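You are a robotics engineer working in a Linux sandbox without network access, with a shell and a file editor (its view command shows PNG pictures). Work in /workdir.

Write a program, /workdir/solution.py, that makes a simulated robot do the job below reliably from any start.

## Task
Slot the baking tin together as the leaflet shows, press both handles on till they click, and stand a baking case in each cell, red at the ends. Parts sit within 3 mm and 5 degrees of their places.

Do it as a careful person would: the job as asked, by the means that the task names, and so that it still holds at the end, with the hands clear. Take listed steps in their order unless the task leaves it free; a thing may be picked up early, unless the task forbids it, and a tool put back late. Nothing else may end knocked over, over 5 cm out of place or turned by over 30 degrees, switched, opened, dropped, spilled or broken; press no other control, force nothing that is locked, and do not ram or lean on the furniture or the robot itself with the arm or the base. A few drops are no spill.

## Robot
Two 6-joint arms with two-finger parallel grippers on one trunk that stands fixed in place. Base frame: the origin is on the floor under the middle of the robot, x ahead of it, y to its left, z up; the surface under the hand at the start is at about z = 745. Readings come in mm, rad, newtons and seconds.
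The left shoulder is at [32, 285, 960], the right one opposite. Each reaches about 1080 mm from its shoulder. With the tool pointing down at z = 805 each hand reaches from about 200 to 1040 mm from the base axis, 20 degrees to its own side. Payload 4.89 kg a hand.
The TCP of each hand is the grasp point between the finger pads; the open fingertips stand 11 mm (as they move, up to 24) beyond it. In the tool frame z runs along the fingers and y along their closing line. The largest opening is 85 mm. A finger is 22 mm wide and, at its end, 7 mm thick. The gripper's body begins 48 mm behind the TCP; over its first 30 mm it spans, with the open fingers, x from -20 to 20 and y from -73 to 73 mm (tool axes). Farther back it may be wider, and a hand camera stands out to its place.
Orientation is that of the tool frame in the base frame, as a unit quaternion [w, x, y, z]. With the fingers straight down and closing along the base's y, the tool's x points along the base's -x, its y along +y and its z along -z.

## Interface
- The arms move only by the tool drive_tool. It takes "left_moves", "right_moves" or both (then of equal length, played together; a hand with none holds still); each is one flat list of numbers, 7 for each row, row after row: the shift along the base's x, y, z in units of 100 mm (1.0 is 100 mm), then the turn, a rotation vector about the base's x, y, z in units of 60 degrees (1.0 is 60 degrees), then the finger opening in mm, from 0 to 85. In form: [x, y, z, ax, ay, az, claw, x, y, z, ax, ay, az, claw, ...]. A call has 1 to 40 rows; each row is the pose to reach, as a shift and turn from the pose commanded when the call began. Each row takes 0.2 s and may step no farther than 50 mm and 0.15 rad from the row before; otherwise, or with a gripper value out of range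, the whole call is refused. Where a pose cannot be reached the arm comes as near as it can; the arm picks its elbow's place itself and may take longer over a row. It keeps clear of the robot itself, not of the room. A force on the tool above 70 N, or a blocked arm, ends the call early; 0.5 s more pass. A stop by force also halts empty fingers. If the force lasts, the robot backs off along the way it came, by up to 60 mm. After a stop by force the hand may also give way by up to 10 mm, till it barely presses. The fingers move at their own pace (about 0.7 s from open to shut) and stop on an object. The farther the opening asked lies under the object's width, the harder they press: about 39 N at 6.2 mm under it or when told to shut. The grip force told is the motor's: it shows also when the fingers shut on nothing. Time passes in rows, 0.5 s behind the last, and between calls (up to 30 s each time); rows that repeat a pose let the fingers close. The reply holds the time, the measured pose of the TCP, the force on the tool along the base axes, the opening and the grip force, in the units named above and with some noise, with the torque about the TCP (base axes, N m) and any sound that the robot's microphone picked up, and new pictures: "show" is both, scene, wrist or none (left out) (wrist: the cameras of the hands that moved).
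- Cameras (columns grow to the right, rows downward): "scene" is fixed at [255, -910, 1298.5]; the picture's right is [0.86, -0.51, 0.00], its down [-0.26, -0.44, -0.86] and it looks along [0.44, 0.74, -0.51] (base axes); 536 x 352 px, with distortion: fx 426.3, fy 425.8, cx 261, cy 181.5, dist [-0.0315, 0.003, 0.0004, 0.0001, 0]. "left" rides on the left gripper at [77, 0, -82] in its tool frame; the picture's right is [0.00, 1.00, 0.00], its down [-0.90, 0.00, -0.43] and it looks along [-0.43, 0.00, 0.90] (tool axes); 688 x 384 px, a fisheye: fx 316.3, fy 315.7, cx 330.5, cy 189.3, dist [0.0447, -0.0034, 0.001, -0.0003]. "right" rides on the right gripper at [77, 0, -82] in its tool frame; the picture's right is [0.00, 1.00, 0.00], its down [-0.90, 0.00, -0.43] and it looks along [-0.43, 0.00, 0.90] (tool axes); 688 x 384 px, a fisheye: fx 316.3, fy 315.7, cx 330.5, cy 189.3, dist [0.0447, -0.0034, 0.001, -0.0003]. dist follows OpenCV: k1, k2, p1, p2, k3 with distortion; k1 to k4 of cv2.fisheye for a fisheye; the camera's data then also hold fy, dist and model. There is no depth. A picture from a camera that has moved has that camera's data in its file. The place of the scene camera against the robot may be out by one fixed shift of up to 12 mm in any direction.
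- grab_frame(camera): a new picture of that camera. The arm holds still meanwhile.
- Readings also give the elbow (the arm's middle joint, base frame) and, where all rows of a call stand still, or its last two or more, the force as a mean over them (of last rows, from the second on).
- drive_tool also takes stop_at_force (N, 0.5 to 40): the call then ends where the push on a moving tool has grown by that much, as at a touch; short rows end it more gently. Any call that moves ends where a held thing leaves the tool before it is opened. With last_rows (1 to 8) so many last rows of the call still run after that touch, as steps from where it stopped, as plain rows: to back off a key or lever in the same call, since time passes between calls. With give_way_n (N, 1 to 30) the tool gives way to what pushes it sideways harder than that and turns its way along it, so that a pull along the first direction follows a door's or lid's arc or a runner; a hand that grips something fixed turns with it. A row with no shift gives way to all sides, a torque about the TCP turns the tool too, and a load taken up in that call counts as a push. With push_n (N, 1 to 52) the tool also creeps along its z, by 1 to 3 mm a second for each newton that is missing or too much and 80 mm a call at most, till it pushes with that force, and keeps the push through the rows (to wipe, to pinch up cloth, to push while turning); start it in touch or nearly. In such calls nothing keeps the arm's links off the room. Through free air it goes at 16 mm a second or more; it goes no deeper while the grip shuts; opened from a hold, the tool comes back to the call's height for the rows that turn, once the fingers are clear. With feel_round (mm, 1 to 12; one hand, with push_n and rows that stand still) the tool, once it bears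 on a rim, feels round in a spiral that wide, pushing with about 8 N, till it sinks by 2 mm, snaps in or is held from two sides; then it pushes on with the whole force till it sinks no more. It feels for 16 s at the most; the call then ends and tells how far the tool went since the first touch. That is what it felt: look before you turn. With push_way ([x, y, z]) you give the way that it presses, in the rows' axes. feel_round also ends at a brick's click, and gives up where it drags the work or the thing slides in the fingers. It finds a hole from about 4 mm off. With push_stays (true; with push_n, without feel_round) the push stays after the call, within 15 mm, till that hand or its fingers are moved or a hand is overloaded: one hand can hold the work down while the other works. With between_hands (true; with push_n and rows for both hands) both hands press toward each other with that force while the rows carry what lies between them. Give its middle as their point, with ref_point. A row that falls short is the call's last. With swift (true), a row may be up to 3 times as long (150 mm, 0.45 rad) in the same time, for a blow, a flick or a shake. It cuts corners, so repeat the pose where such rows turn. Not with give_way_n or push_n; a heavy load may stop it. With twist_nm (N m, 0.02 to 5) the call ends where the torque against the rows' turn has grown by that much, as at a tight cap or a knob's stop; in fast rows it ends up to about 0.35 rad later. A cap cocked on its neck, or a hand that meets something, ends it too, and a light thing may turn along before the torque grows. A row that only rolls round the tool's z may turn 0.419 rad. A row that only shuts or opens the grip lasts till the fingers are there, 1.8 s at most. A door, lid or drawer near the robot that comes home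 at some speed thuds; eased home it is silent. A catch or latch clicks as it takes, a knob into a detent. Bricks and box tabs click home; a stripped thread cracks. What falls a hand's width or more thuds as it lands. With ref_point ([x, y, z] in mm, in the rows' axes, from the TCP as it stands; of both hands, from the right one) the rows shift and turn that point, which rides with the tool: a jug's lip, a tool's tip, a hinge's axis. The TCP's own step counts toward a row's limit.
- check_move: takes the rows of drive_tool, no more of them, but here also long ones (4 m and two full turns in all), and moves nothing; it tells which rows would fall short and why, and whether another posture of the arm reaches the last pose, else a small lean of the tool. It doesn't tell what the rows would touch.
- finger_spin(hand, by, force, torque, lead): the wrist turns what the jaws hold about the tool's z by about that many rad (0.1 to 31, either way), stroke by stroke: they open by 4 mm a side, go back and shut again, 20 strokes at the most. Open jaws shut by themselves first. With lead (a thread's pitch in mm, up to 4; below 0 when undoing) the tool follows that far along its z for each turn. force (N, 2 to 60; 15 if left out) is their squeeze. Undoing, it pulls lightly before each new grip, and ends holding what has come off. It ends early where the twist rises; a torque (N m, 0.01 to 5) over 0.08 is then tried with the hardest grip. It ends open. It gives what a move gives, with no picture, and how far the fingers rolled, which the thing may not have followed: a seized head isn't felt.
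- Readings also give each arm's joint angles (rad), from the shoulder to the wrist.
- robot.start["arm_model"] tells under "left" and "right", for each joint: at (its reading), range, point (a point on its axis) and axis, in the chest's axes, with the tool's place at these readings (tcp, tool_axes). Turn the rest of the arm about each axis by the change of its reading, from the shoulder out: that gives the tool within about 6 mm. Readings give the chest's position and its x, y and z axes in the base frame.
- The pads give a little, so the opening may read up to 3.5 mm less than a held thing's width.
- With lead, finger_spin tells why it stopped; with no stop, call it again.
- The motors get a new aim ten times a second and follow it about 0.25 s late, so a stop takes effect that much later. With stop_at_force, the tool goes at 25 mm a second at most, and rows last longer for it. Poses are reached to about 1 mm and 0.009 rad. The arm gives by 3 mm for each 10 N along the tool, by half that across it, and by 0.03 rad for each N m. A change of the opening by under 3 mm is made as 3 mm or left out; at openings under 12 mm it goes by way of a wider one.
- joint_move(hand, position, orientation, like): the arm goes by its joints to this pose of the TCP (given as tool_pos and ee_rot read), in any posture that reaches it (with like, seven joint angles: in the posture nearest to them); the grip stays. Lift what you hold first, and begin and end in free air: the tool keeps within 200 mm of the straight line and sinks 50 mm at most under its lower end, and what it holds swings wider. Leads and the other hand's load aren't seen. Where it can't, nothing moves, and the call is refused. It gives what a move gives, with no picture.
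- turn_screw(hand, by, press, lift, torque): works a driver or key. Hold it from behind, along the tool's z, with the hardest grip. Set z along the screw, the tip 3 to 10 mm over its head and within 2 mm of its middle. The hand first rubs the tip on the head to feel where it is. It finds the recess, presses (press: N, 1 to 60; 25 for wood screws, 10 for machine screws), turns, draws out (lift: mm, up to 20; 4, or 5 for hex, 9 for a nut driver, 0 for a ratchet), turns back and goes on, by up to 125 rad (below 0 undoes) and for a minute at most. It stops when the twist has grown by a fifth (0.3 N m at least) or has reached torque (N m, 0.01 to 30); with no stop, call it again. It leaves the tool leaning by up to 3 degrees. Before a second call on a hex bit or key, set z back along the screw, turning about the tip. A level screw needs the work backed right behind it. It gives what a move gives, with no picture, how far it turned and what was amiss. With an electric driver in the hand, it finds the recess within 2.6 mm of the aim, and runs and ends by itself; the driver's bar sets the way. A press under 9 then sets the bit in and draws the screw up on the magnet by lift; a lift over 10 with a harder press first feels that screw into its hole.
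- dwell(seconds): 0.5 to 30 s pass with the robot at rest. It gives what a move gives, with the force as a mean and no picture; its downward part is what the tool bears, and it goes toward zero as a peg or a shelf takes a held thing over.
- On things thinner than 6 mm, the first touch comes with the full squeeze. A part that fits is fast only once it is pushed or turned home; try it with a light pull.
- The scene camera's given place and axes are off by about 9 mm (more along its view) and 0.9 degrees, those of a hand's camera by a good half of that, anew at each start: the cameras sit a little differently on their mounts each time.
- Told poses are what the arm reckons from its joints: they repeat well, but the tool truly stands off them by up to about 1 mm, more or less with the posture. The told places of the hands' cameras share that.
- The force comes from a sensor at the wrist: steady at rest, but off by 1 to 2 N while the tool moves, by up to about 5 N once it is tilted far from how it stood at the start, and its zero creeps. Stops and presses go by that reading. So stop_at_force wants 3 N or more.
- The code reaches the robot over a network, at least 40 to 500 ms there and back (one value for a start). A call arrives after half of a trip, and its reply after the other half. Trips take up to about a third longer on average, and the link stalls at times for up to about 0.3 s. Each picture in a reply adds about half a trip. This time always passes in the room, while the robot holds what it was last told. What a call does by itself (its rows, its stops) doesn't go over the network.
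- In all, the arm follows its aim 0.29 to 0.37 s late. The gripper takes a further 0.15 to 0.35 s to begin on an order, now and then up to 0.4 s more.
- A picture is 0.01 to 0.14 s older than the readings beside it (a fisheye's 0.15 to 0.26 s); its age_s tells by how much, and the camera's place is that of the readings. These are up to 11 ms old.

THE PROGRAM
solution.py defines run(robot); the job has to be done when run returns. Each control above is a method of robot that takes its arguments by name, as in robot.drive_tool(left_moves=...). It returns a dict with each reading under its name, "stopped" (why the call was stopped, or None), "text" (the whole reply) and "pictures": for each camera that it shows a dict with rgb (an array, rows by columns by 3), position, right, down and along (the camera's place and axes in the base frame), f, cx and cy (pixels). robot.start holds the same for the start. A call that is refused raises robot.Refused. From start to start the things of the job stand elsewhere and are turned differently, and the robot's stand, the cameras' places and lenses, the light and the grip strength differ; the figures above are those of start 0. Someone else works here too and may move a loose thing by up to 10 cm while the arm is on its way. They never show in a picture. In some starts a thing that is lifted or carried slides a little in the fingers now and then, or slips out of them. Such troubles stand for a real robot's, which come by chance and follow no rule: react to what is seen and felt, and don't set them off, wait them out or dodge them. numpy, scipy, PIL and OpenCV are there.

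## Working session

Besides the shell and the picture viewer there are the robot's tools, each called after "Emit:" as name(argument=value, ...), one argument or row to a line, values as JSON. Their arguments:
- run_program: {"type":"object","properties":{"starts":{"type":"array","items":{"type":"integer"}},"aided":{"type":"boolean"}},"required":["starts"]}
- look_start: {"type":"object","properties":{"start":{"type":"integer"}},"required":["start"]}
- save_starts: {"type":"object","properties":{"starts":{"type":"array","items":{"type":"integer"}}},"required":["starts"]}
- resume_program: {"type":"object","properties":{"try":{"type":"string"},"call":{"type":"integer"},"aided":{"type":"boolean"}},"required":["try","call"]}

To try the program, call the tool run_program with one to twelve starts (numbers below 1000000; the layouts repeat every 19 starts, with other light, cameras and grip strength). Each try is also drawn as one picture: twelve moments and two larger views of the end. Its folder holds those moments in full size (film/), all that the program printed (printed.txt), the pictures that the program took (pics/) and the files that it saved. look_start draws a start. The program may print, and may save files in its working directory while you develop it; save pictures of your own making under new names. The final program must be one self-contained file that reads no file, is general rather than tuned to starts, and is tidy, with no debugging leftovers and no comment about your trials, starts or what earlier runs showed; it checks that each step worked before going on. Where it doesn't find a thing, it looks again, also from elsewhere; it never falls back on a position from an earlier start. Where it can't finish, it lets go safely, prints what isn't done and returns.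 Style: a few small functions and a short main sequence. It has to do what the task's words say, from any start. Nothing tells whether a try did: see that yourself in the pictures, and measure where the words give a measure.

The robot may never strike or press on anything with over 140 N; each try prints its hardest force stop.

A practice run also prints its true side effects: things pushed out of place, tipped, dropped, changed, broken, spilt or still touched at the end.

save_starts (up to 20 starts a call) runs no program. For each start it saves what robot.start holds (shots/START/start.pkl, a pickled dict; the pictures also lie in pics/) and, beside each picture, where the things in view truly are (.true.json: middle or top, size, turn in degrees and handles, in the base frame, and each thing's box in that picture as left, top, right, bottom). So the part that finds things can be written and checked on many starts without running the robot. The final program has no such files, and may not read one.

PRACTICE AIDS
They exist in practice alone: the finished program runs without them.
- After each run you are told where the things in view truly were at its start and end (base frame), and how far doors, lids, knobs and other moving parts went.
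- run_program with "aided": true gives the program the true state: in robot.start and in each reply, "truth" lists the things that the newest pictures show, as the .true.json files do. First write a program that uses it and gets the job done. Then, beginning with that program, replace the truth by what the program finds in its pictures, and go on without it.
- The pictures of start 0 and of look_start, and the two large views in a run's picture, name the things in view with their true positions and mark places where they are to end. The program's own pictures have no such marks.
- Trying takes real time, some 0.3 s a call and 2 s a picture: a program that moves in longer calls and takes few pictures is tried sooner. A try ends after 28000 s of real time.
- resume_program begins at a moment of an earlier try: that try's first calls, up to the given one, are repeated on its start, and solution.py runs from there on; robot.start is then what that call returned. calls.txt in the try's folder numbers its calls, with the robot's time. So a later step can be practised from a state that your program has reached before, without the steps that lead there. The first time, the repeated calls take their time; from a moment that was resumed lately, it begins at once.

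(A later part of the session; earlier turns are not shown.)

```bash
cd /workdir; cat src/a_head.py src/b_models.py src/c_vision.py
```

```text
"""Slot the divided baking tin together, press its handles on and fill its cells.

Every part is found by fitting a model of its edges to pictures from the hand cameras.
Lengths are in mm, poses are 4 x 4 matrices in the base frame unless a name says otherwise.
"""
from dataclasses import dataclass, replace

import cv2
import numpy as np
from scipy.optimize import least_squares
from scipy.spatial.transform import Rotation

inv, norm = np.linalg.inv, np.linalg.norm


class Trouble(Exception):
    """A step that did not work."""


# ---------------------------------------------------------------- poses

def shift(x=0.0, y=0.0, z=0.0):
    pose = np.eye(4)
    pose[:3, 3] = x, y, z
    return pose


def turn(axis, degrees):
    pose = np.eye(4)
    pose[:3, :3] = Rotation.from_euler(axis, degrees, degrees=True).as_matrix()
    return pose


def nudged(poses, steps):
    """Poses moved by steps: a shift and a rotation vector about their own origins, in base axes."""
    steps = np.asarray(steps, float)
    out = np.array(np.broadcast_to(poses, steps.shape[:-1] + (4, 4)))
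    out[..., :3, :3] = Rotation.from_rotvec(steps[..., 3:]).as_matrix() @ out[..., :3, :3]
    out[..., :3, 3] += steps[..., :3]
    return out


def step_between(a, b):
    """The step that takes pose a to pose b."""
    return np.r_[b[:3, 3] - a[:3, 3], Rotation.from_matrix(b[:3, :3] @ a[:3, :3].T).as_rotvec()]


def carry(pose, points):
    return np.asarray(points, float) @ pose[:3, :3].T + pose[:3, 3]


def heading(pose):
    return np.degrees(np.arctan2(pose[1, 0], pose[0, 0]))


def lean(pose):
    return np.degrees(np.arccos(np.clip(pose[2, 2], -1, 1)))


def upright(pose):
    return shift(*pose[:3, 3]) @ turn("z", heading(pose))


def grid(*axes):
    return np.stack(np.meshgrid(*axes, indexing="ij"), -1).reshape(-1, len(axes)).astype(float)


# ---------------------------------------------------------------- models of the parts

# edges: rows of a point, a direction, the normals of the two faces that meet there, of which one must
#        face the eye, and of three planes that must all face it (zero where there is no such limit)
# boxes: solid blocks that hide what lies behind them; body: points that show the part's colour
@dataclass(eq=False)
class Model:
    name: str
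    colour: str
    edges: np.ndarray
    boxes: np.ndarray
    body: np.ndarray


FLOOR, PLATE_HEIGHT, POST_TOP, PEG_TOP = 3.0, 44.0, 47.0, 56.0
POST_X, POST_Y, PITCH = 120.0, 62.0, 58.0
CASE_WIDTH, CASE_FOOT, CASE_HEIGHT = 47.0, 39.0, 56.0
BAR, GRIP = (142.0, 14.0, 8.0), (79.0, 11.5, 22.6)


def prism(outline, low, high, taper=1.0, spacing=3.0):
    """Edge samples of an anticlockwise outline raised from low (scaled by taper) to high."""
    top = np.c_[outline, np.full(len(outline), high)]
    foot = np.c_[np.multiply(outline, taper), np.full(len(outline), low)]
    sides = np.cross(np.roll(top, -1, 0) - top, top - foot)
    sides /= norm(sides, axis=1, keepdims=True)
    lines = []
    for i in range(len(top)):
        lines += [(top[i - 1], top[i], sides[i - 1], (0, 0, 1)),
                  (foot[i - 1], foot[i], sides[i - 1], (0, 0, -1)),
                  (foot[i], top[i], sides[i - 1], sides[i])]
    rows = []
    for a, b, one, other in lines:
        count = round(norm(b - a) / spacing)
        rows += [(a + (b - a) * (k + 0.5) / count, (b - a) / norm(b - a), one, other) for k in range(count)]
    return np.pad(np.array(rows, float), ((0, 0), (0, 3), (0, 0)))


def rectangle(x0, x1, y0, y1):
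    return np.array([(x0, y0), (x1, y0), (x1, y1), (x0, y1)], float)


def moved_edges(edges, pose):
    out = edges @ pose[:3, :3].T
    out[:, 0] += pose[:3, 3]
    return out


def moved_boxes(boxes, pose):
    """Boxes under a pose that only mirrors them or turns them by right angles."""
    return np.sort(carry(pose, boxes), axis=1)


def base_model():
    """The tin's base; its origin lies on the table under its middle."""
    post = [(114, 56), (114, 50), (118.1, 50), (118.1, 56), (121.9, 56), (121.9, 50), (128, 50),
            (128, 70), (108, 70), (108, 63.9), (114, 63.9), (114, 60.1), (108, 60.1), (108, 56)]
    ring = np.radians(np.arange(0, 360, 45))
    peg = np.c_[POST_X + 3 * np.cos(ring), POST_Y + 3 * np.sin(ring)]
    corner = np.concatenate([prism(post, FLOOR, POST_TOP), prism(peg, PEG_TOP - 1.5, PEG_TOP - 0.5)])
    blocks = np.array([[(114, 50, 0), (128, 70, POST_TOP)], [(108, 56, 0), (128, 70, POST_TOP)]])
    mirrors = [np.diag([sx, sy, 1, 1]) for sx, sy in grid((-1, 1), (-1, 1))]
    edges = [prism(rectangle(-136, 136, -78, 78), 0, FLOOR)] + [moved_edges(corner, m) for m in mirrors]
    boxes = [[[(-136, -78, 0), (136, 78, FLOOR)]]] + [moved_boxes(blocks, m) for m in mirrors]
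    return Model("tin base", "grey", np.concatenate(edges), np.concatenate(boxes),
                 grid(np.linspace(-120, 120, 7), np.linspace(-66, 66, 4), [FLOOR]))


def plate_model(name, colour, length, top_notches, low_notches):
    """An upright plate along x; its origin is the middle of its lower edge."""
    end, high = length / 2, PLATE_HEIGHT
    notch = [(-3.9, 0), (-1.9, 2.5), (-1.9, 22), (1.9, 22), (1.9, 2.5), (3.9, 0)]
    outline = [(-end, 0)] + [(x + u, v) for x in low_notches for u, v in notch] + [(end, 0)]
    outline += [(end, high - 1.5), (end - 1.5, high)]
    outline += [(x - u, high - v) for x in top_notches[::-1] for u, v in notch]
    outline += [(1.5 - end, high), (-end, high - 1.5)]
    return Model(name, colour, moved_edges(prism(outline, -1.5, 1.5), turn("x", 90)),
                 np.array([[(-end, -1.5, 0), (end, 1.5, high)]]),
                 grid(np.linspace(5 - end, end - 5, 12), [0], [high - 10, high - 5]))


def handle_model():
    """A handle along x; its origin is the middle of its underside."""
    (length, width, thick), (grip, narrow, high) = BAR, GRIP
    ring = np.radians(np.arange(0, -360, -45))
    edges = [prism(rectangle(-length / 2, length / 2, -width / 2, width / 2), 0, thick),
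             prism(rectangle(-grip / 2, grip / 2, -narrow / 2, narrow / 2), thick, high)]
    for y in (-POST_Y, POST_Y):
        hole = prism(np.c_[y + 3.3 * np.cos(ring), 3.3 * np.sin(ring)], 0, thick)
        hole = hole[abs(hole[:, 1, 2]) < 0.5]
        hole[:, 2] = hole[:, 3]
        edges.append(hole)
    boxes = np.array([[(-length / 2, -width / 2, 0), (length / 2, width / 2, thick)],
                      [(-grip / 2, -narrow / 2, 0), (grip / 2, narrow / 2, high)]])
    body = np.r_[grid(np.linspace(-67, 67, 12), (-3, 3), [4]), grid(np.linspace(-36, 36, 8), [0], (12, 18))]
    return Model("handle", "black", np.concatenate(edges), boxes, body)


def case_model(colour):
    """A hollow baking case with rounded corners; its origin is the middle of its foot."""
    half, taper = CASE_WIDTH / 2, CASE_FOOT / CASE_WIDTH
    quarters = [turn("z", angle) for angle in (0, 90, 180, 270)]
    outline = np.concatenate([carry(q, [(half, half - 3.5, 0), (half - 3.5, half, 0)])[:, :2] for q in quarters])
    outer = prism(outline, 0, CASE_HEIGHT, taper)
    rising = outer[:, 1, 2] > 0.5
    silhouettes = [outer[rising][:, rows] * np.c_[[1, 1, 1, 1, -1, 0, 0]] for rows in ([0, 1, 2, 2, 3, 5, 6], [0, 1, 3, 3, 2, 5, 6])]
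    floor = prism(outline * (taper - 0.04), 0, 1.2, spacing=3)
    floor = floor[floor[:, 3, 2] > 0.5]
    mouth = rectangle(1 - half, half - 1, 1 - half, half - 1)
    rays = np.c_[mouth, np.full(4, CASE_HEIGHT)] - floor[:, :1]
    floor[:, 2:] = np.cross(rays, np.roll(rays, -1, 1))[:, [0, 0, 1, 2, 3]]
    body = np.r_[grid((-15, 0, 15), (-15, 0, 15), [5]), grid((-19, 0, 19), (-19, 0, 19), (28, 52))]
    return Model(colour + " baking case", colour, np.concatenate([outer[~rising], *silhouettes, floor]),
                 np.array([[(-19, -19, 1), (19, 19, 52)]], float), body)


def fingers_model():
    """The two pads of an open gripper, in the tool frame."""
    outline = [(-10.8, -26.4), (10.8, -26.4), (10.8, 7.5), (8.3, 10.8), (-8.3, 10.8), (-10.8, 7.5)]
    pad = moved_edges(prism(outline, 42.65, 49.4, spacing=1.5), turn("x", 90))
    pad = pad[(pad[:, 0, 0] < 10.7) | (pad[:, 0, 2] < 7.4)]
    return Model("fingers", "black", np.concatenate([pad, moved_edges(pad, np.diag([1, -1, 1, 1]))]),
                 np.zeros((0, 2, 3)), grid((-6, 6), (-43, 43), (-20, -8, 4)))


def joined(model, part, place):
    """The model with a part fixed to it."""
    return replace(model, edges=np.concatenate([model.edges, moved_edges(part.edges, place)]),
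                   boxes=np.concatenate([model.boxes, moved_boxes(part.boxes, place)]))


FINGERS, BASE, HANDLE = fingers_model(), base_model(), handle_model()
CREAM_CASE, RED_CASE = case_model("cream"), case_model("red")
CROSSINGS = (-PITCH, 0, PITCH)
LONG_WALL = plate_model("long wall", "grey", 226, CROSSINGS, ())
SHORT_WALL = plate_model("short wall", "grey", 110, (0,), ())
LONG_DIVIDER = plate_model("long divider", "gold", 260, CROSSINGS, (-POST_X, POST_X))
SHORT_DIVIDER = plate_model("short divider", "gold", 144, (), (-POST_Y, 0, POST_Y))


PLATES, CASES = (LONG_WALL, SHORT_WALL, LONG_DIVIDER, SHORT_DIVIDER), (CREAM_CASE, RED_CASE)

SEAT, ACROSS = 4.0, turn("z", 90)
STEPS = ([(LONG_WALL, shift(0, y, SEAT)) for y in (-POST_Y, POST_Y)]
         + [(SHORT_WALL, shift(x, 0, SEAT) @ ACROSS) for x in (-POST_X, POST_X)]
         + [(LONG_DIVIDER, shift(0, 0, SEAT))]
         + [(SHORT_DIVIDER, shift(x, 0, SEAT) @ ACROSS) for x in CROSSINGS]
         + [(HANDLE, shift(x, 0, SEAT + PLATE_HEIGHT) @ ACROSS) for x in (-POST_X, POST_X)]
         + [(CREAM_CASE, shift(x, y, SEAT)) for x, y in grid((-29, 29), (-31, 31))]
         + [(RED_CASE, shift(x, y, SEAT)) for x, y in grid((-87.5, 87.5), (-31, 31))])


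def twins(model):
    """The turns that leave a part looking the same."""
    return [turn("z", angle) for angle in range(0, 360, 90 if model in CASES else 180)]


def middle(model, pose):
    return carry(pose, model.boxes[0].mean(0))
# ---------------------------------------------------------------- pictures

def sample(image, pixels, how=cv2.INTER_LINEAR):
    """The image's values at any array of pixel places; zero outside of it."""
    flat = pixels.reshape(-1, 2).astype(np.float32)
    padded = np.resize(flat, (len(flat) // 1000 + 1, 1000, 2))
    values = cv2.remap(image, padded, None, how).reshape(-1, *image.shape[2:])
    return values[:len(flat)].reshape(pixels.shape[:-1] + image.shape[2:])


def hidden(eye, points, boxes, margin=0.3):
    """Which points lie behind or inside one of the boxes, shrunk by the margin."""
    rays = (points - eye)[:, None] + 1e-9
    a, b = (boxes[:, 0] + margin - eye) / rays, (boxes[:, 1] - margin - eye) / rays
    enter, leave = np.minimum(a, b).max(2), np.maximum(a, b).min(2)
    return ((enter < leave) & (enter < 1) & (leave > 0)).any(1)


def fingertip(gap):
    """How far the fingertips stand beyond the TCP at this opening."""
    return np.interp(gap, (0, 20, 40, 60, 85), (24, 23.7, 22, 18.5, 11))


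def gripper_boxes(gap):
    """Blocks that cover the fingers and their links, in the tool frame."""
    tip, inner = fingertip(gap), gap / 2
    one = np.array([[(-11, inner, tip - 45), (11, inner + 8, tip)],
                    [(-11, inner, tip - 45), (11, inner + 13, tip - 15)],
                    [(-14, inner - 4, tip - 60), (14, inner + 30, tip - 42)],
                    [(-20, max(inner - 22, 0), -90), (20, inner + 32, tip - 55)]])
    return np.concatenate([one, moved_boxes(one, np.diag([1, -1, 1, 1]))])


class View:
    """A picture from a hand camera at tool @ camera; the gripper is masked out if its opening is given."""

    def __init__(self, picture, tool, camera, gap, white):
        self.picture, self.tool, self.pose, self.gap, self.white = picture, tool, tool @ camera, gap, white
        tone = cv2.GaussianBlur(np.log(picture["rgb"].astype(np.float32) + 20), (0, 0), 0.6)
        tone = 2 * tone - tone.mean(2, keepdims=True)
        self.slopes = [cv2.Scharr(tone, -1, dx, 1 - dx) / 32 for dx in (1, 0)]
        self.clear = self.clear_mask()
        self.maps = {}

    def pixels(self, local):
        """Fisheye projection of points in the camera's frame."""
        p = self.picture
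        radius = np.hypot(local[..., 0], local[..., 1]) + 1e-9
        angle = np.minimum(np.arctan2(radius, local[..., 2]), 1.5)
        scale = angle * np.polyval([*p["dist"][::-1], 1], angle * angle) / radius
        return local[..., :2] * scale[..., None] * (p["f"], p["fy"]) + (p["cx"], p["cy"])

    def project(self, points):
        return self.pixels(carry(inv(self.pose), points))

    def clear_mask(self):
        """1 where the picture shows the room, 0 on the gripper and beyond the lens's circle."""
        mask = (cv2.blur(self.picture["rgb"].max(2), (5, 5)) > 4).astype(np.float32)
        mask[:, 60:-60] = 1
        for low, high in () if self.gap is None else gripper_boxes(self.gap):
            points = carry(self.tool, grid(*np.linspace(low, high, 4).T))
            cv2.fillConvexPoly(mask, cv2.convexHull(self.project(points).astype(np.int32)), 0)
        return cv2.erode(mask, np.ones((7, 7)), borderValue=0)

    def tints(self):
        """Log red over green and green over blue, less those of grey, and log brightness."""
        tone = np.log(cv2.GaussianBlur(self.picture["rgb"].astype(np.float32), (0, 0), 1) + 4)
        return tone[..., 0] - tone[..., 1] - self.white[0], tone[..., 1] - tone[..., 2] - self.white[1], tone[..., 1]

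    def colour(self, name):
        """How well each pixel matches a named colour, from 0 to 1."""
        if name not in self.maps:
            rg, gb, light = self.tints()
            margins = {"wood": (rg + gb - 0.18, rg + 0.02),
                       "grey": (0.22 - rg, 0.22 - gb, rg + 0.12, light - 3.0),
                       "black": (0.12 - rg, 0.12 - gb, (5.0 - light) / 4),
                       "gold": (gb - 0.36, gb - rg - 0.12),
                       "red": (rg - gb - 0.3, rg - 0.4),
                       "cream": (gb - 0.06, 0.19 - rg, gb - rg + 0.02, 0.36 - gb, light - 3.5)}[name]
            self.maps[name] = np.clip(0.5 + np.min(margins, 0) / 0.08, 0, 1) * self.clear
        return self.maps[name]

    def edge_field(self, blur):
        """Edge strength times the cosine and sine of twice the edge normal's angle, spread by blur pixels."""
        if blur not in self.maps:
            gx, gy = self.slopes
            field = np.dstack([(gx * gx - gy * gy).mean(2), 2 * (gx * gy).mean(2)])
            field *= (self.clear / ((gx * gx + gy * gy).mean(2) + 0.05 ** 2))[..., None]
            field = cv2.GaussianBlur(field, (0, 0), blur) * max(1, blur / 1.5)
            self.maps[blur] = field / np.maximum(1, norm(field, axis=2, keepdims=True))
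        return self.maps[blur]


# ---------------------------------------------------------------- fitting a model to pictures

FLAT, UPRIGHT, FREE = [0, 1, 5], [0, 1, 2, 5], [0, 1, 2, 3, 4, 5]
RANDOM = np.random.default_rng(0)


def reach_of(model):
    """How far the model's points move for a unit of each of a step's six numbers."""
    return np.r_[np.ones(3), np.full(3, norm(model.edges[:, 0], axis=1).mean())]


def in_sight(edges, eyes):
    """For each eye, which edges face it."""
    normals = edges[:, 2:].transpose(1, 2, 0)
    front = eyes @ normals >= (normals * edges[:, 0].T).sum(1, keepdims=True)
    return front[:2].any(0) & front[2:].all(0)


def rate(views, model, poses, blur):
    """For each pose, how well the model's edges and colour agree with the pictures, from 0 to 1."""
    edges = model.edges[RANDOM.permutation(len(model.edges))[:240]]
    total = weight = 0
    for view in views:
        local = inv(view.pose) @ poses
        axes, origin = local[:, :3, :3].transpose(0, 2, 1), local[:, None, :3, 3]
        eye = -(axes @ local[:, :3, 3:])[..., 0]
        at = view.pixels(edges[:, 0] @ axes + origin)
        dx, dy = np.moveaxis(view.pixels((edges[:, 0] + edges[:, 1]) @ axes + origin) - at, -1, 0)
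        field = sample(view.edge_field(blur), at)
        match = (field[..., 0] * (dy * dy - dx * dx) - field[..., 1] * 2 * dx * dy) / (dx * dx + dy * dy + 1e-6)
        seen = in_sight(edges, eye) * sample(view.clear, at)
        inside = view.pixels(model.body @ axes + origin)
        colour = sample(view.colour(model.colour), inside).sum(1) / (sample(view.clear, inside).sum(1) + 1)
        total += (match * seen).sum(1) * 0.7 + colour * seen.sum(1) * 0.3
        weight += seen.sum(1)
    return total / (weight + 20)


def search(views, model, seeds, free, blurs=(5, 5, 3, 3, 3, 1.5, 1.5, 1, 1)):
    """Climb from the best seeds while the edges are sharpened; the poses found, best first."""
    poses = np.asarray(seeds)
    scores = np.concatenate([rate(views, model, poses[i:i + 500], blurs[0]) for i in range(0, len(poses), 500)])
    spread = np.isin(range(6), free) / reach_of(model)
    for count, blur in zip(np.linspace(30, 8, len(blurs)).astype(int), blurs):
        poses = poses[np.argsort(-scores)[:count]]
        steps = RANDOM.normal(0, 0.7 * blur, (len(poses), 400 // len(poses), 6)) * spread
        steps[:, 0] = 0
        trials = nudged(np.repeat(poses, steps.shape[1], 0), steps.reshape(-1, 6))
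        scores = rate(views, model, trials, blur).reshape(len(poses), -1)
        poses = trials.reshape(len(poses), -1, 4, 4)[np.arange(len(poses)), scores.argmax(1)]
        scores = scores.max(1)
    return poses[np.argsort(-scores)]


def edge_offsets(view, model, pose, span, screens):
    """For the model's edge samples in sight: how far along its normal the nearest edge in the
    picture lies (pixels), that edge's weight, and how each of a step's numbers moves the sample."""
    eye = carry(inv(pose), view.pose[:3, 3])
    edges = model.edges[in_sight(model.edges, eye[None])[0]]
    edges = edges[edges[:, 6].any(1) | ~hidden(eye, edges[:, 0], model.boxes)]
    points = carry(pose, edges[:, 0])
    at = view.project(points)
    along = view.project(carry(pose, edges[:, 0] + edges[:, 1])) - at
    keep = (sample(view.clear, at) > 0.9) & (norm(along, axis=1) > 0.2)
    for frame, boxes in screens:
        keep &= ~hidden(carry(inv(frame), view.pose[:3, 3]), carry(inv(frame), points), boxes, -1.0)
    points, at, along = points[keep], at[keep], along[keep] / norm(along[keep], axis=1, keepdims=True)
    normal = along[:, ::-1] * (1, -1)
    ticks = np.arange(-span - 1, span + 1.1, 0.5)
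    strip = (at[:, None] + ticks[:, None] * normal[:, None])[None] + np.multiply.outer((-1, 0, 1), along)[:, :, None]
    gx, gy = (sample(slope, strip, cv2.INTER_CUBIC).mean(0) for slope in view.slopes)
    across = norm(gx * normal[:, None, :1] + gy * normal[:, None, 1:], axis=2)
    askew = norm(gx * along[:, None, :1] + gy * along[:, None, 1:], axis=2)
    before, mid, after = across[:, :-2], across[:, 1:-1], across[:, 2:]
    offsets = ticks[1:-1] + 0.25 * (before - after) / np.minimum(before - 2 * mid + after, -1e-9)
    strength = np.maximum(mid - askew[:, 1:-1], 0) ** 2
    weights = (mid >= before) & (mid > after)
    weights = weights * strength / (strength + 0.05 ** 2)
    best = (np.arange(len(at)), (weights / (1 + (2 * offsets / span) ** 2)).argmax(1))
    moves = np.stack([((view.project(points + axis) - at) * normal).sum(1) for axis in np.eye(3)], 1)
    return np.clip(offsets[best], -span, span), weights[best], np.c_[moves, np.cross(points - pose[:3, 3], moves)]


def refine(views, model, pose, free, screens=()):
    """Fit the pose to a fraction of a pixel; also gives the share of the edges in sight that were found."""
    damping = np.diag(0.05 * reach_of(model)[free] ** 2)
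    for span in (4, 3, 2, 2):
        offsets, weights, moves = map(np.concatenate, zip(*(edge_offsets(v, model, pose, span, screens) for v in views)))
        moves, step = moves[:, free], np.zeros(6)
        for _ in range(6):
            misses = offsets - moves @ step[free]
            trust = weights / (1 + (misses / (0.3 * span)) ** 2) ** 2
            step[free] = np.linalg.solve(moves.T * trust @ moves + damping, moves.T @ (trust * offsets))
        pose = nudged(pose, step)
    return pose, (weights * (abs(misses) < 1)).sum() / (len(weights) + 10)
```

```bash
cd /workdir; cat src/c_vision2.py src/d_hands.py
```

```text
# ---------------------------------------------------------------- finding things on the table

TABLE, BOARD, CELL = 745.0, 10.0, 3.0
PLAN = np.stack(np.meshgrid(np.arange(240, 930, CELL), np.arange(-720, 720, CELL), indexing="ij"), -1)


def edge_plan(views, height):
    """A map of the edges that all views agree on at that height; a value's phase is twice the edge's heading."""
    points = np.dstack([PLAN, np.full(PLAN.shape[:2], height)])
    total = weight = 0
    for view in views:
        at = view.project(points)
        ahead = np.gradient(at, axis=0) @ (1, 1j)
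        seen = sample(view.clear, at) * abs(ahead) ** 2
        total += seen * -(sample(view.edge_field(1), at) @ (1, -1j)) * (ahead / abs(ahead)) ** 2
        weight += seen
    return total / (weight + 1)


def footprints(plan, size, count, z):
    """The places and headings where the outline of a rectangle best fits the map, as (score, pose)."""
    half = np.divide(size, 2)
    radius = int(norm(half + 15) / CELL) + 1
    ticks = np.arange(-radius, radius + 1) * CELL
    best, angles = np.zeros(plan.shape), np.zeros(plan.shape)
    for angle in np.arange(-90, 90, min(10, 400 / size[0])):
        beyond = abs(grid(ticks, ticks) @ turn("z", angle)[:2, :2]) - half
        sides = np.exp(-beyond[:, ::-1] ** 2 / 8) * np.select([beyond < 0, beyond < 15], [1, -0.4])
        kernel = (sides @ (1, -1)).reshape(len(ticks), -1) / sides.clip(0).sum()
        match = cv2.filter2D((plan * np.exp(-2j * np.radians(angle))).real, -1, kernel, borderType=cv2.BORDER_CONSTANT)
        angles[match > best] = angle
        best = np.maximum(best, match)
    found = []
    for _ in range(count):
        index = np.unravel_index(best.argmax(), best.shape)
        found.append((best[index], shift(*PLAN[index], z) @ turn("z", angles[index])))
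        best[(abs((PLAN - PLAN[index]) @ found[-1][1][:2, :2]) < np.maximum(half, 12)).all(2)] = 0
    return found


def fit(views, model, seeds, free, screens=(), blurs=(5, 5, 3, 3, 3, 1.5, 1.5, 1, 1)):
    """The best pose near the seeds, and the share of its edges that were found."""
    poses = search(views, model, seeds, free, blurs)[:3]
    return max((refine(views, model, pose, free, screens) for pose in poses), key=lambda result: result[1])


def fitted_camera(views, base_poses, fingers_seen):
    """The camera's place on the tool, and the base's pose, that best explain several views."""
    points, pads = BASE.edges[::25, 0], FINGERS.edges[::8, 0]
    seen = [view.project(carry(pose, points)) for view, pose in zip(views, base_poses)]
    first, pads_at = inv(views[0].tool) @ views[0].pose, views[0].pixels(carry(fingers_seen, pads))

    def poses(x):
        return nudged(first, x[:6]), nudged(upright(base_poses[0]), np.r_[x[6:9], 0, 0, x[9]])

    def misses(x):
        camera, base = poses(x)
        rows = [view.pixels(carry(inv(view.tool @ camera) @ base, points)) - at for view, at in zip(views, seen)]
        return np.r_[np.ravel(rows), 2 * np.ravel(views[0].pixels(carry(inv(camera), pads)) - pads_at)]

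    result = least_squares(misses, np.zeros(10), loss="soft_l1", x_scale="jac")
    return *poses(result.x), np.median(abs(result.fun))


def nearest(views, model, pose, count=4):
    """The views that show most of the model."""
    points = carry(pose, model.body)
    shown = [sample(v.clear, v.project(points)).mean() / norm(v.pose[:3, 3] - pose[:3, 3]) ** 2 for v in views]
    return [views[i] for i in np.argsort(shown)[::-1][:count] if shown[i] > 0] or views[:1]


def resting(model, rest):
    """The model turned by rest, set down on z = 0 round the origin; also its footprint and that outline's height."""
    edges = moved_edges(model.edges, rest)
    low, high = edges[:, 0].min(0), edges[:, 0].max(0)
    rim = (edges[:, 2:4, 2].max(1) > 0.9) & (abs(edges[:, 1, 2]) < 0.2) & ~edges[:, 6].any(1)
    return shift(*(-(low + high)[:2] / 2), -low[2]) @ rest, (high - low)[:2], np.median(edges[rim, 0, 2]) - low[2]


def share_of(views, colour, points):
    """How many of the points show that colour."""
    at = [view.project(points) for view in views]
    shown = sum(sample(view.colour(colour), pixels).sum() for view, pixels in zip(views, at))
    return shown / (sum(sample(view.clear, pixels).sum() for view, pixels in zip(views, at)) + 1)


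def loose_fit(views, model, seeds, screens=()):
    """The pose near the seeds and how sure it is; the part counts as tipped only if that fits clearly better."""
    level, tipped = (fit(views, model, seeds, free, screens) for free in (UPRIGHT, FREE))
    pose, share = tipped if tipped[1] > level[1] + (0.06 if model in PLATES else 0.02) else level
    return pose, share * min(1, share_of(views, model.colour, carry(pose, model.body)) + 0.35)


def find(views, model, rests, heights, count):
    """Where the views show the model resting in one of these ways at one of these heights, as (pose, share)."""
    found = []
    for rest in rests:
        rest, size, rim = resting(model, rest)
        for _, spot in (item for z in heights for item in footprints(edge_plan(views, z + rim), size, count, z)):
            seeds = [spot @ twin @ rest for twin in twins(model)]
            near = nearest(views, model, seeds[0])
            around = carry(spot, grid((-1, 0, 1), (-1, 0, 1), [0]) * np.r_[size / 2 + 35, 0])
            if share_of(near, model.colour, carry(seeds[0], model.body)) > 0.3 and share_of(near, "wood", around) > 0.5:
                found.append(fit(near, model, seeds, UPRIGHT) if model in PLATES else loose_fit(near, model, seeds))
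    return sorted(found, key=lambda item: -item[1])
# ---------------------------------------------------------------- the hands

DOWN = turn("y", 180)
OPEN = 85.0
CLEAR = 88.0    # nothing that is worked with stands this high over the table


def pointing(yaw=0.0, tilt=0.0):
    """The tool's orientation: fingers down, tipped away from the camera's side by tilt, turned by yaw."""
    return turn("z", yaw) @ turn("y", -tilt) @ DOWN


def swing_of(tool):
    """The rotation vector that tips the fingers from straight down to the tool's direction."""
    axis = np.cross((0, 0, -1), tool[:3, 2])
    return axis / (norm(axis) + 1e-12) * np.arctan2(norm(axis), -tool[2, 2])


def yaw_of(tool):
    """How far the tool is turned from having its camera on the robot's side."""
    return heading(nudged(tool, np.r_[0, 0, 0, -swing_of(tool)]) @ DOWN)


class Hand:
    """One arm with its gripper and camera. Both hands share one dict of the latest readings."""

    def __init__(self, robot, side, readings):
        self.robot, self.side, self.readings = robot, side, readings
        self.sign, self.claw, self.white = 1 if side == "left" else -1, OPEN, (-0.04, 0.0)
        picture = robot.start["pictures"][side]
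        told = shift(*picture["position"])
        told[:3, :3] = Rotation.from_matrix(np.c_[picture["right"], picture["down"], picture["along"]]).as_matrix()
        self.aim, self.camera = self.pose, inv(self.pose) @ told
        self.shoulder = carry(shift(*readings["chest position"]), robot.start["arm_model"][side]["point"][1])
        self.load = self.held = None

    @property
    def pose(self):
        pose = shift(*self.readings[self.side + "_tool_pos"])
        pose[:3, :3] = Rotation.from_quat(np.roll(self.readings[self.side + "_ee_rot"], -1)).as_matrix()
        return pose

    @property
    def gap(self):
        return self.readings[self.side + "_finger_gap"]

    @property
    def holding(self):
        return self.gap > 1.2 and self.readings[self.side + "_gripper_force"] > 4

    def path(self, start, end, pace):
        """Evenly spaced poses up to end that turn the wrist the way round that its joint allows."""
        ends = []
        for tool in (start, end):
            x, y = tool[:2, 3] - self.shoulder[:2]
            ahead = np.degrees(np.arctan2(y, x))
            ends.append(np.r_[tool[:3, 3], swing_of(tool), np.radians(ahead + (yaw_of(tool) - ahead + 180) % 360 - 180)])
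        change = ends[1] - ends[0]
        count = int(max(norm(change[:3]) / pace, (norm(change[3:6]) + abs(change[6])) / min(0.14, pace / 150))) + 1
        return [nudged(pointing(np.degrees(row[6])), row[:6]) for row in np.linspace(*ends, count + 1)[1:]]

    def drive(self, poses, **options):
        """Play the poses as rows and keep track of the pose commanded; gives the reason for a stop, if any."""
        for first in range(0, len(poses), 40):
            part = poses[first:first + 40]
            steps = [step_between(self.aim, pose) / np.repeat((100, np.pi / 3), 3) for pose in part]
            options[self.side + "_moves"] = [float(value) for step in steps for value in (*step, self.claw)]
            self.readings.update(self.robot.drive_tool(**options))
            stopped, miss = self.readings["stopped"], step_between(part[-1], self.pose)
            arrived = not stopped and "out of reach" not in self.readings["text"]
            self.aim = nudged(part[-1], miss / 5 * (norm(miss[:3]) < 2)) if arrived else self.pose
            if self.load and not self.holding:
                lost, self.load = self.load, None
                raise Trouble(f"the {lost.name} slipped out of the fingers")
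            if stopped:
                return stopped
        return None

    def go(self, *targets, pace=45.0):
        """Move through free air and come to rest."""
        poses = [self.aim]
        for target in targets:
            poses += self.path(poses[-1], target, pace)
        stopped = self.drive(poses[1:] + poses[-1:] * 2)
        if stopped:
            raise Trouble(stopped)

    def travel(self, target, height):
        """Go up to at least that height, across and down to the target."""
        ends = [self.aim.copy(), target.copy()]
        for end in ends:
            end[2, 3] = max(end[2, 3], height)
        self.go(*ends, target, pace=30.0 if self.load else 45.0)

    def arrive(self, target, height):
        self.travel(target, height)
        miss = step_between(target, self.pose)
        if norm(miss[:3]) > 2.5 or norm(miss[3:]) > 0.03:
            raise Trouble(f"the {self.side} hand cannot reach {target[:3, 3].round()}")

    def feel(self, target, force, pace=2.0):
        """Creep towards the target until the tool meets that force; gives the distance left."""
        self.drive(self.path(self.aim, target, pace), stop_at_force=force)
        return norm(step_between(self.pose, target)[:3])

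    def grip(self, claw):
        self.claw, self.load = claw, None
        self.drive([self.aim] * 3)

    def screens(self):
        """What the hand's load hides from the camera."""
        return [(self.pose @ self.held, self.load.boxes)] if self.load else []

    def picture(self):
        picture = self.robot.grab_frame(camera=self.side)["pictures"][self.side]
        return View(picture, self.pose, self.camera, self.gap, self.white)

    def look(self, point, distance, yaw, tilt, height):
        """A picture with the point in its middle, or as near to that as the arm reaches."""
        tool = pointing(yaw, tilt)
        lens = tool @ self.camera
        self.travel(shift(*(point - lens[:3, 3] - distance * lens[:3, 2])) @ tool, height)
        return self.picture()

    def park(self):
        home = shift(480, 520 * self.sign, 1040) @ DOWN
        if norm(step_between(home, self.pose)) > 5:
            self.travel(home, 1000)
```

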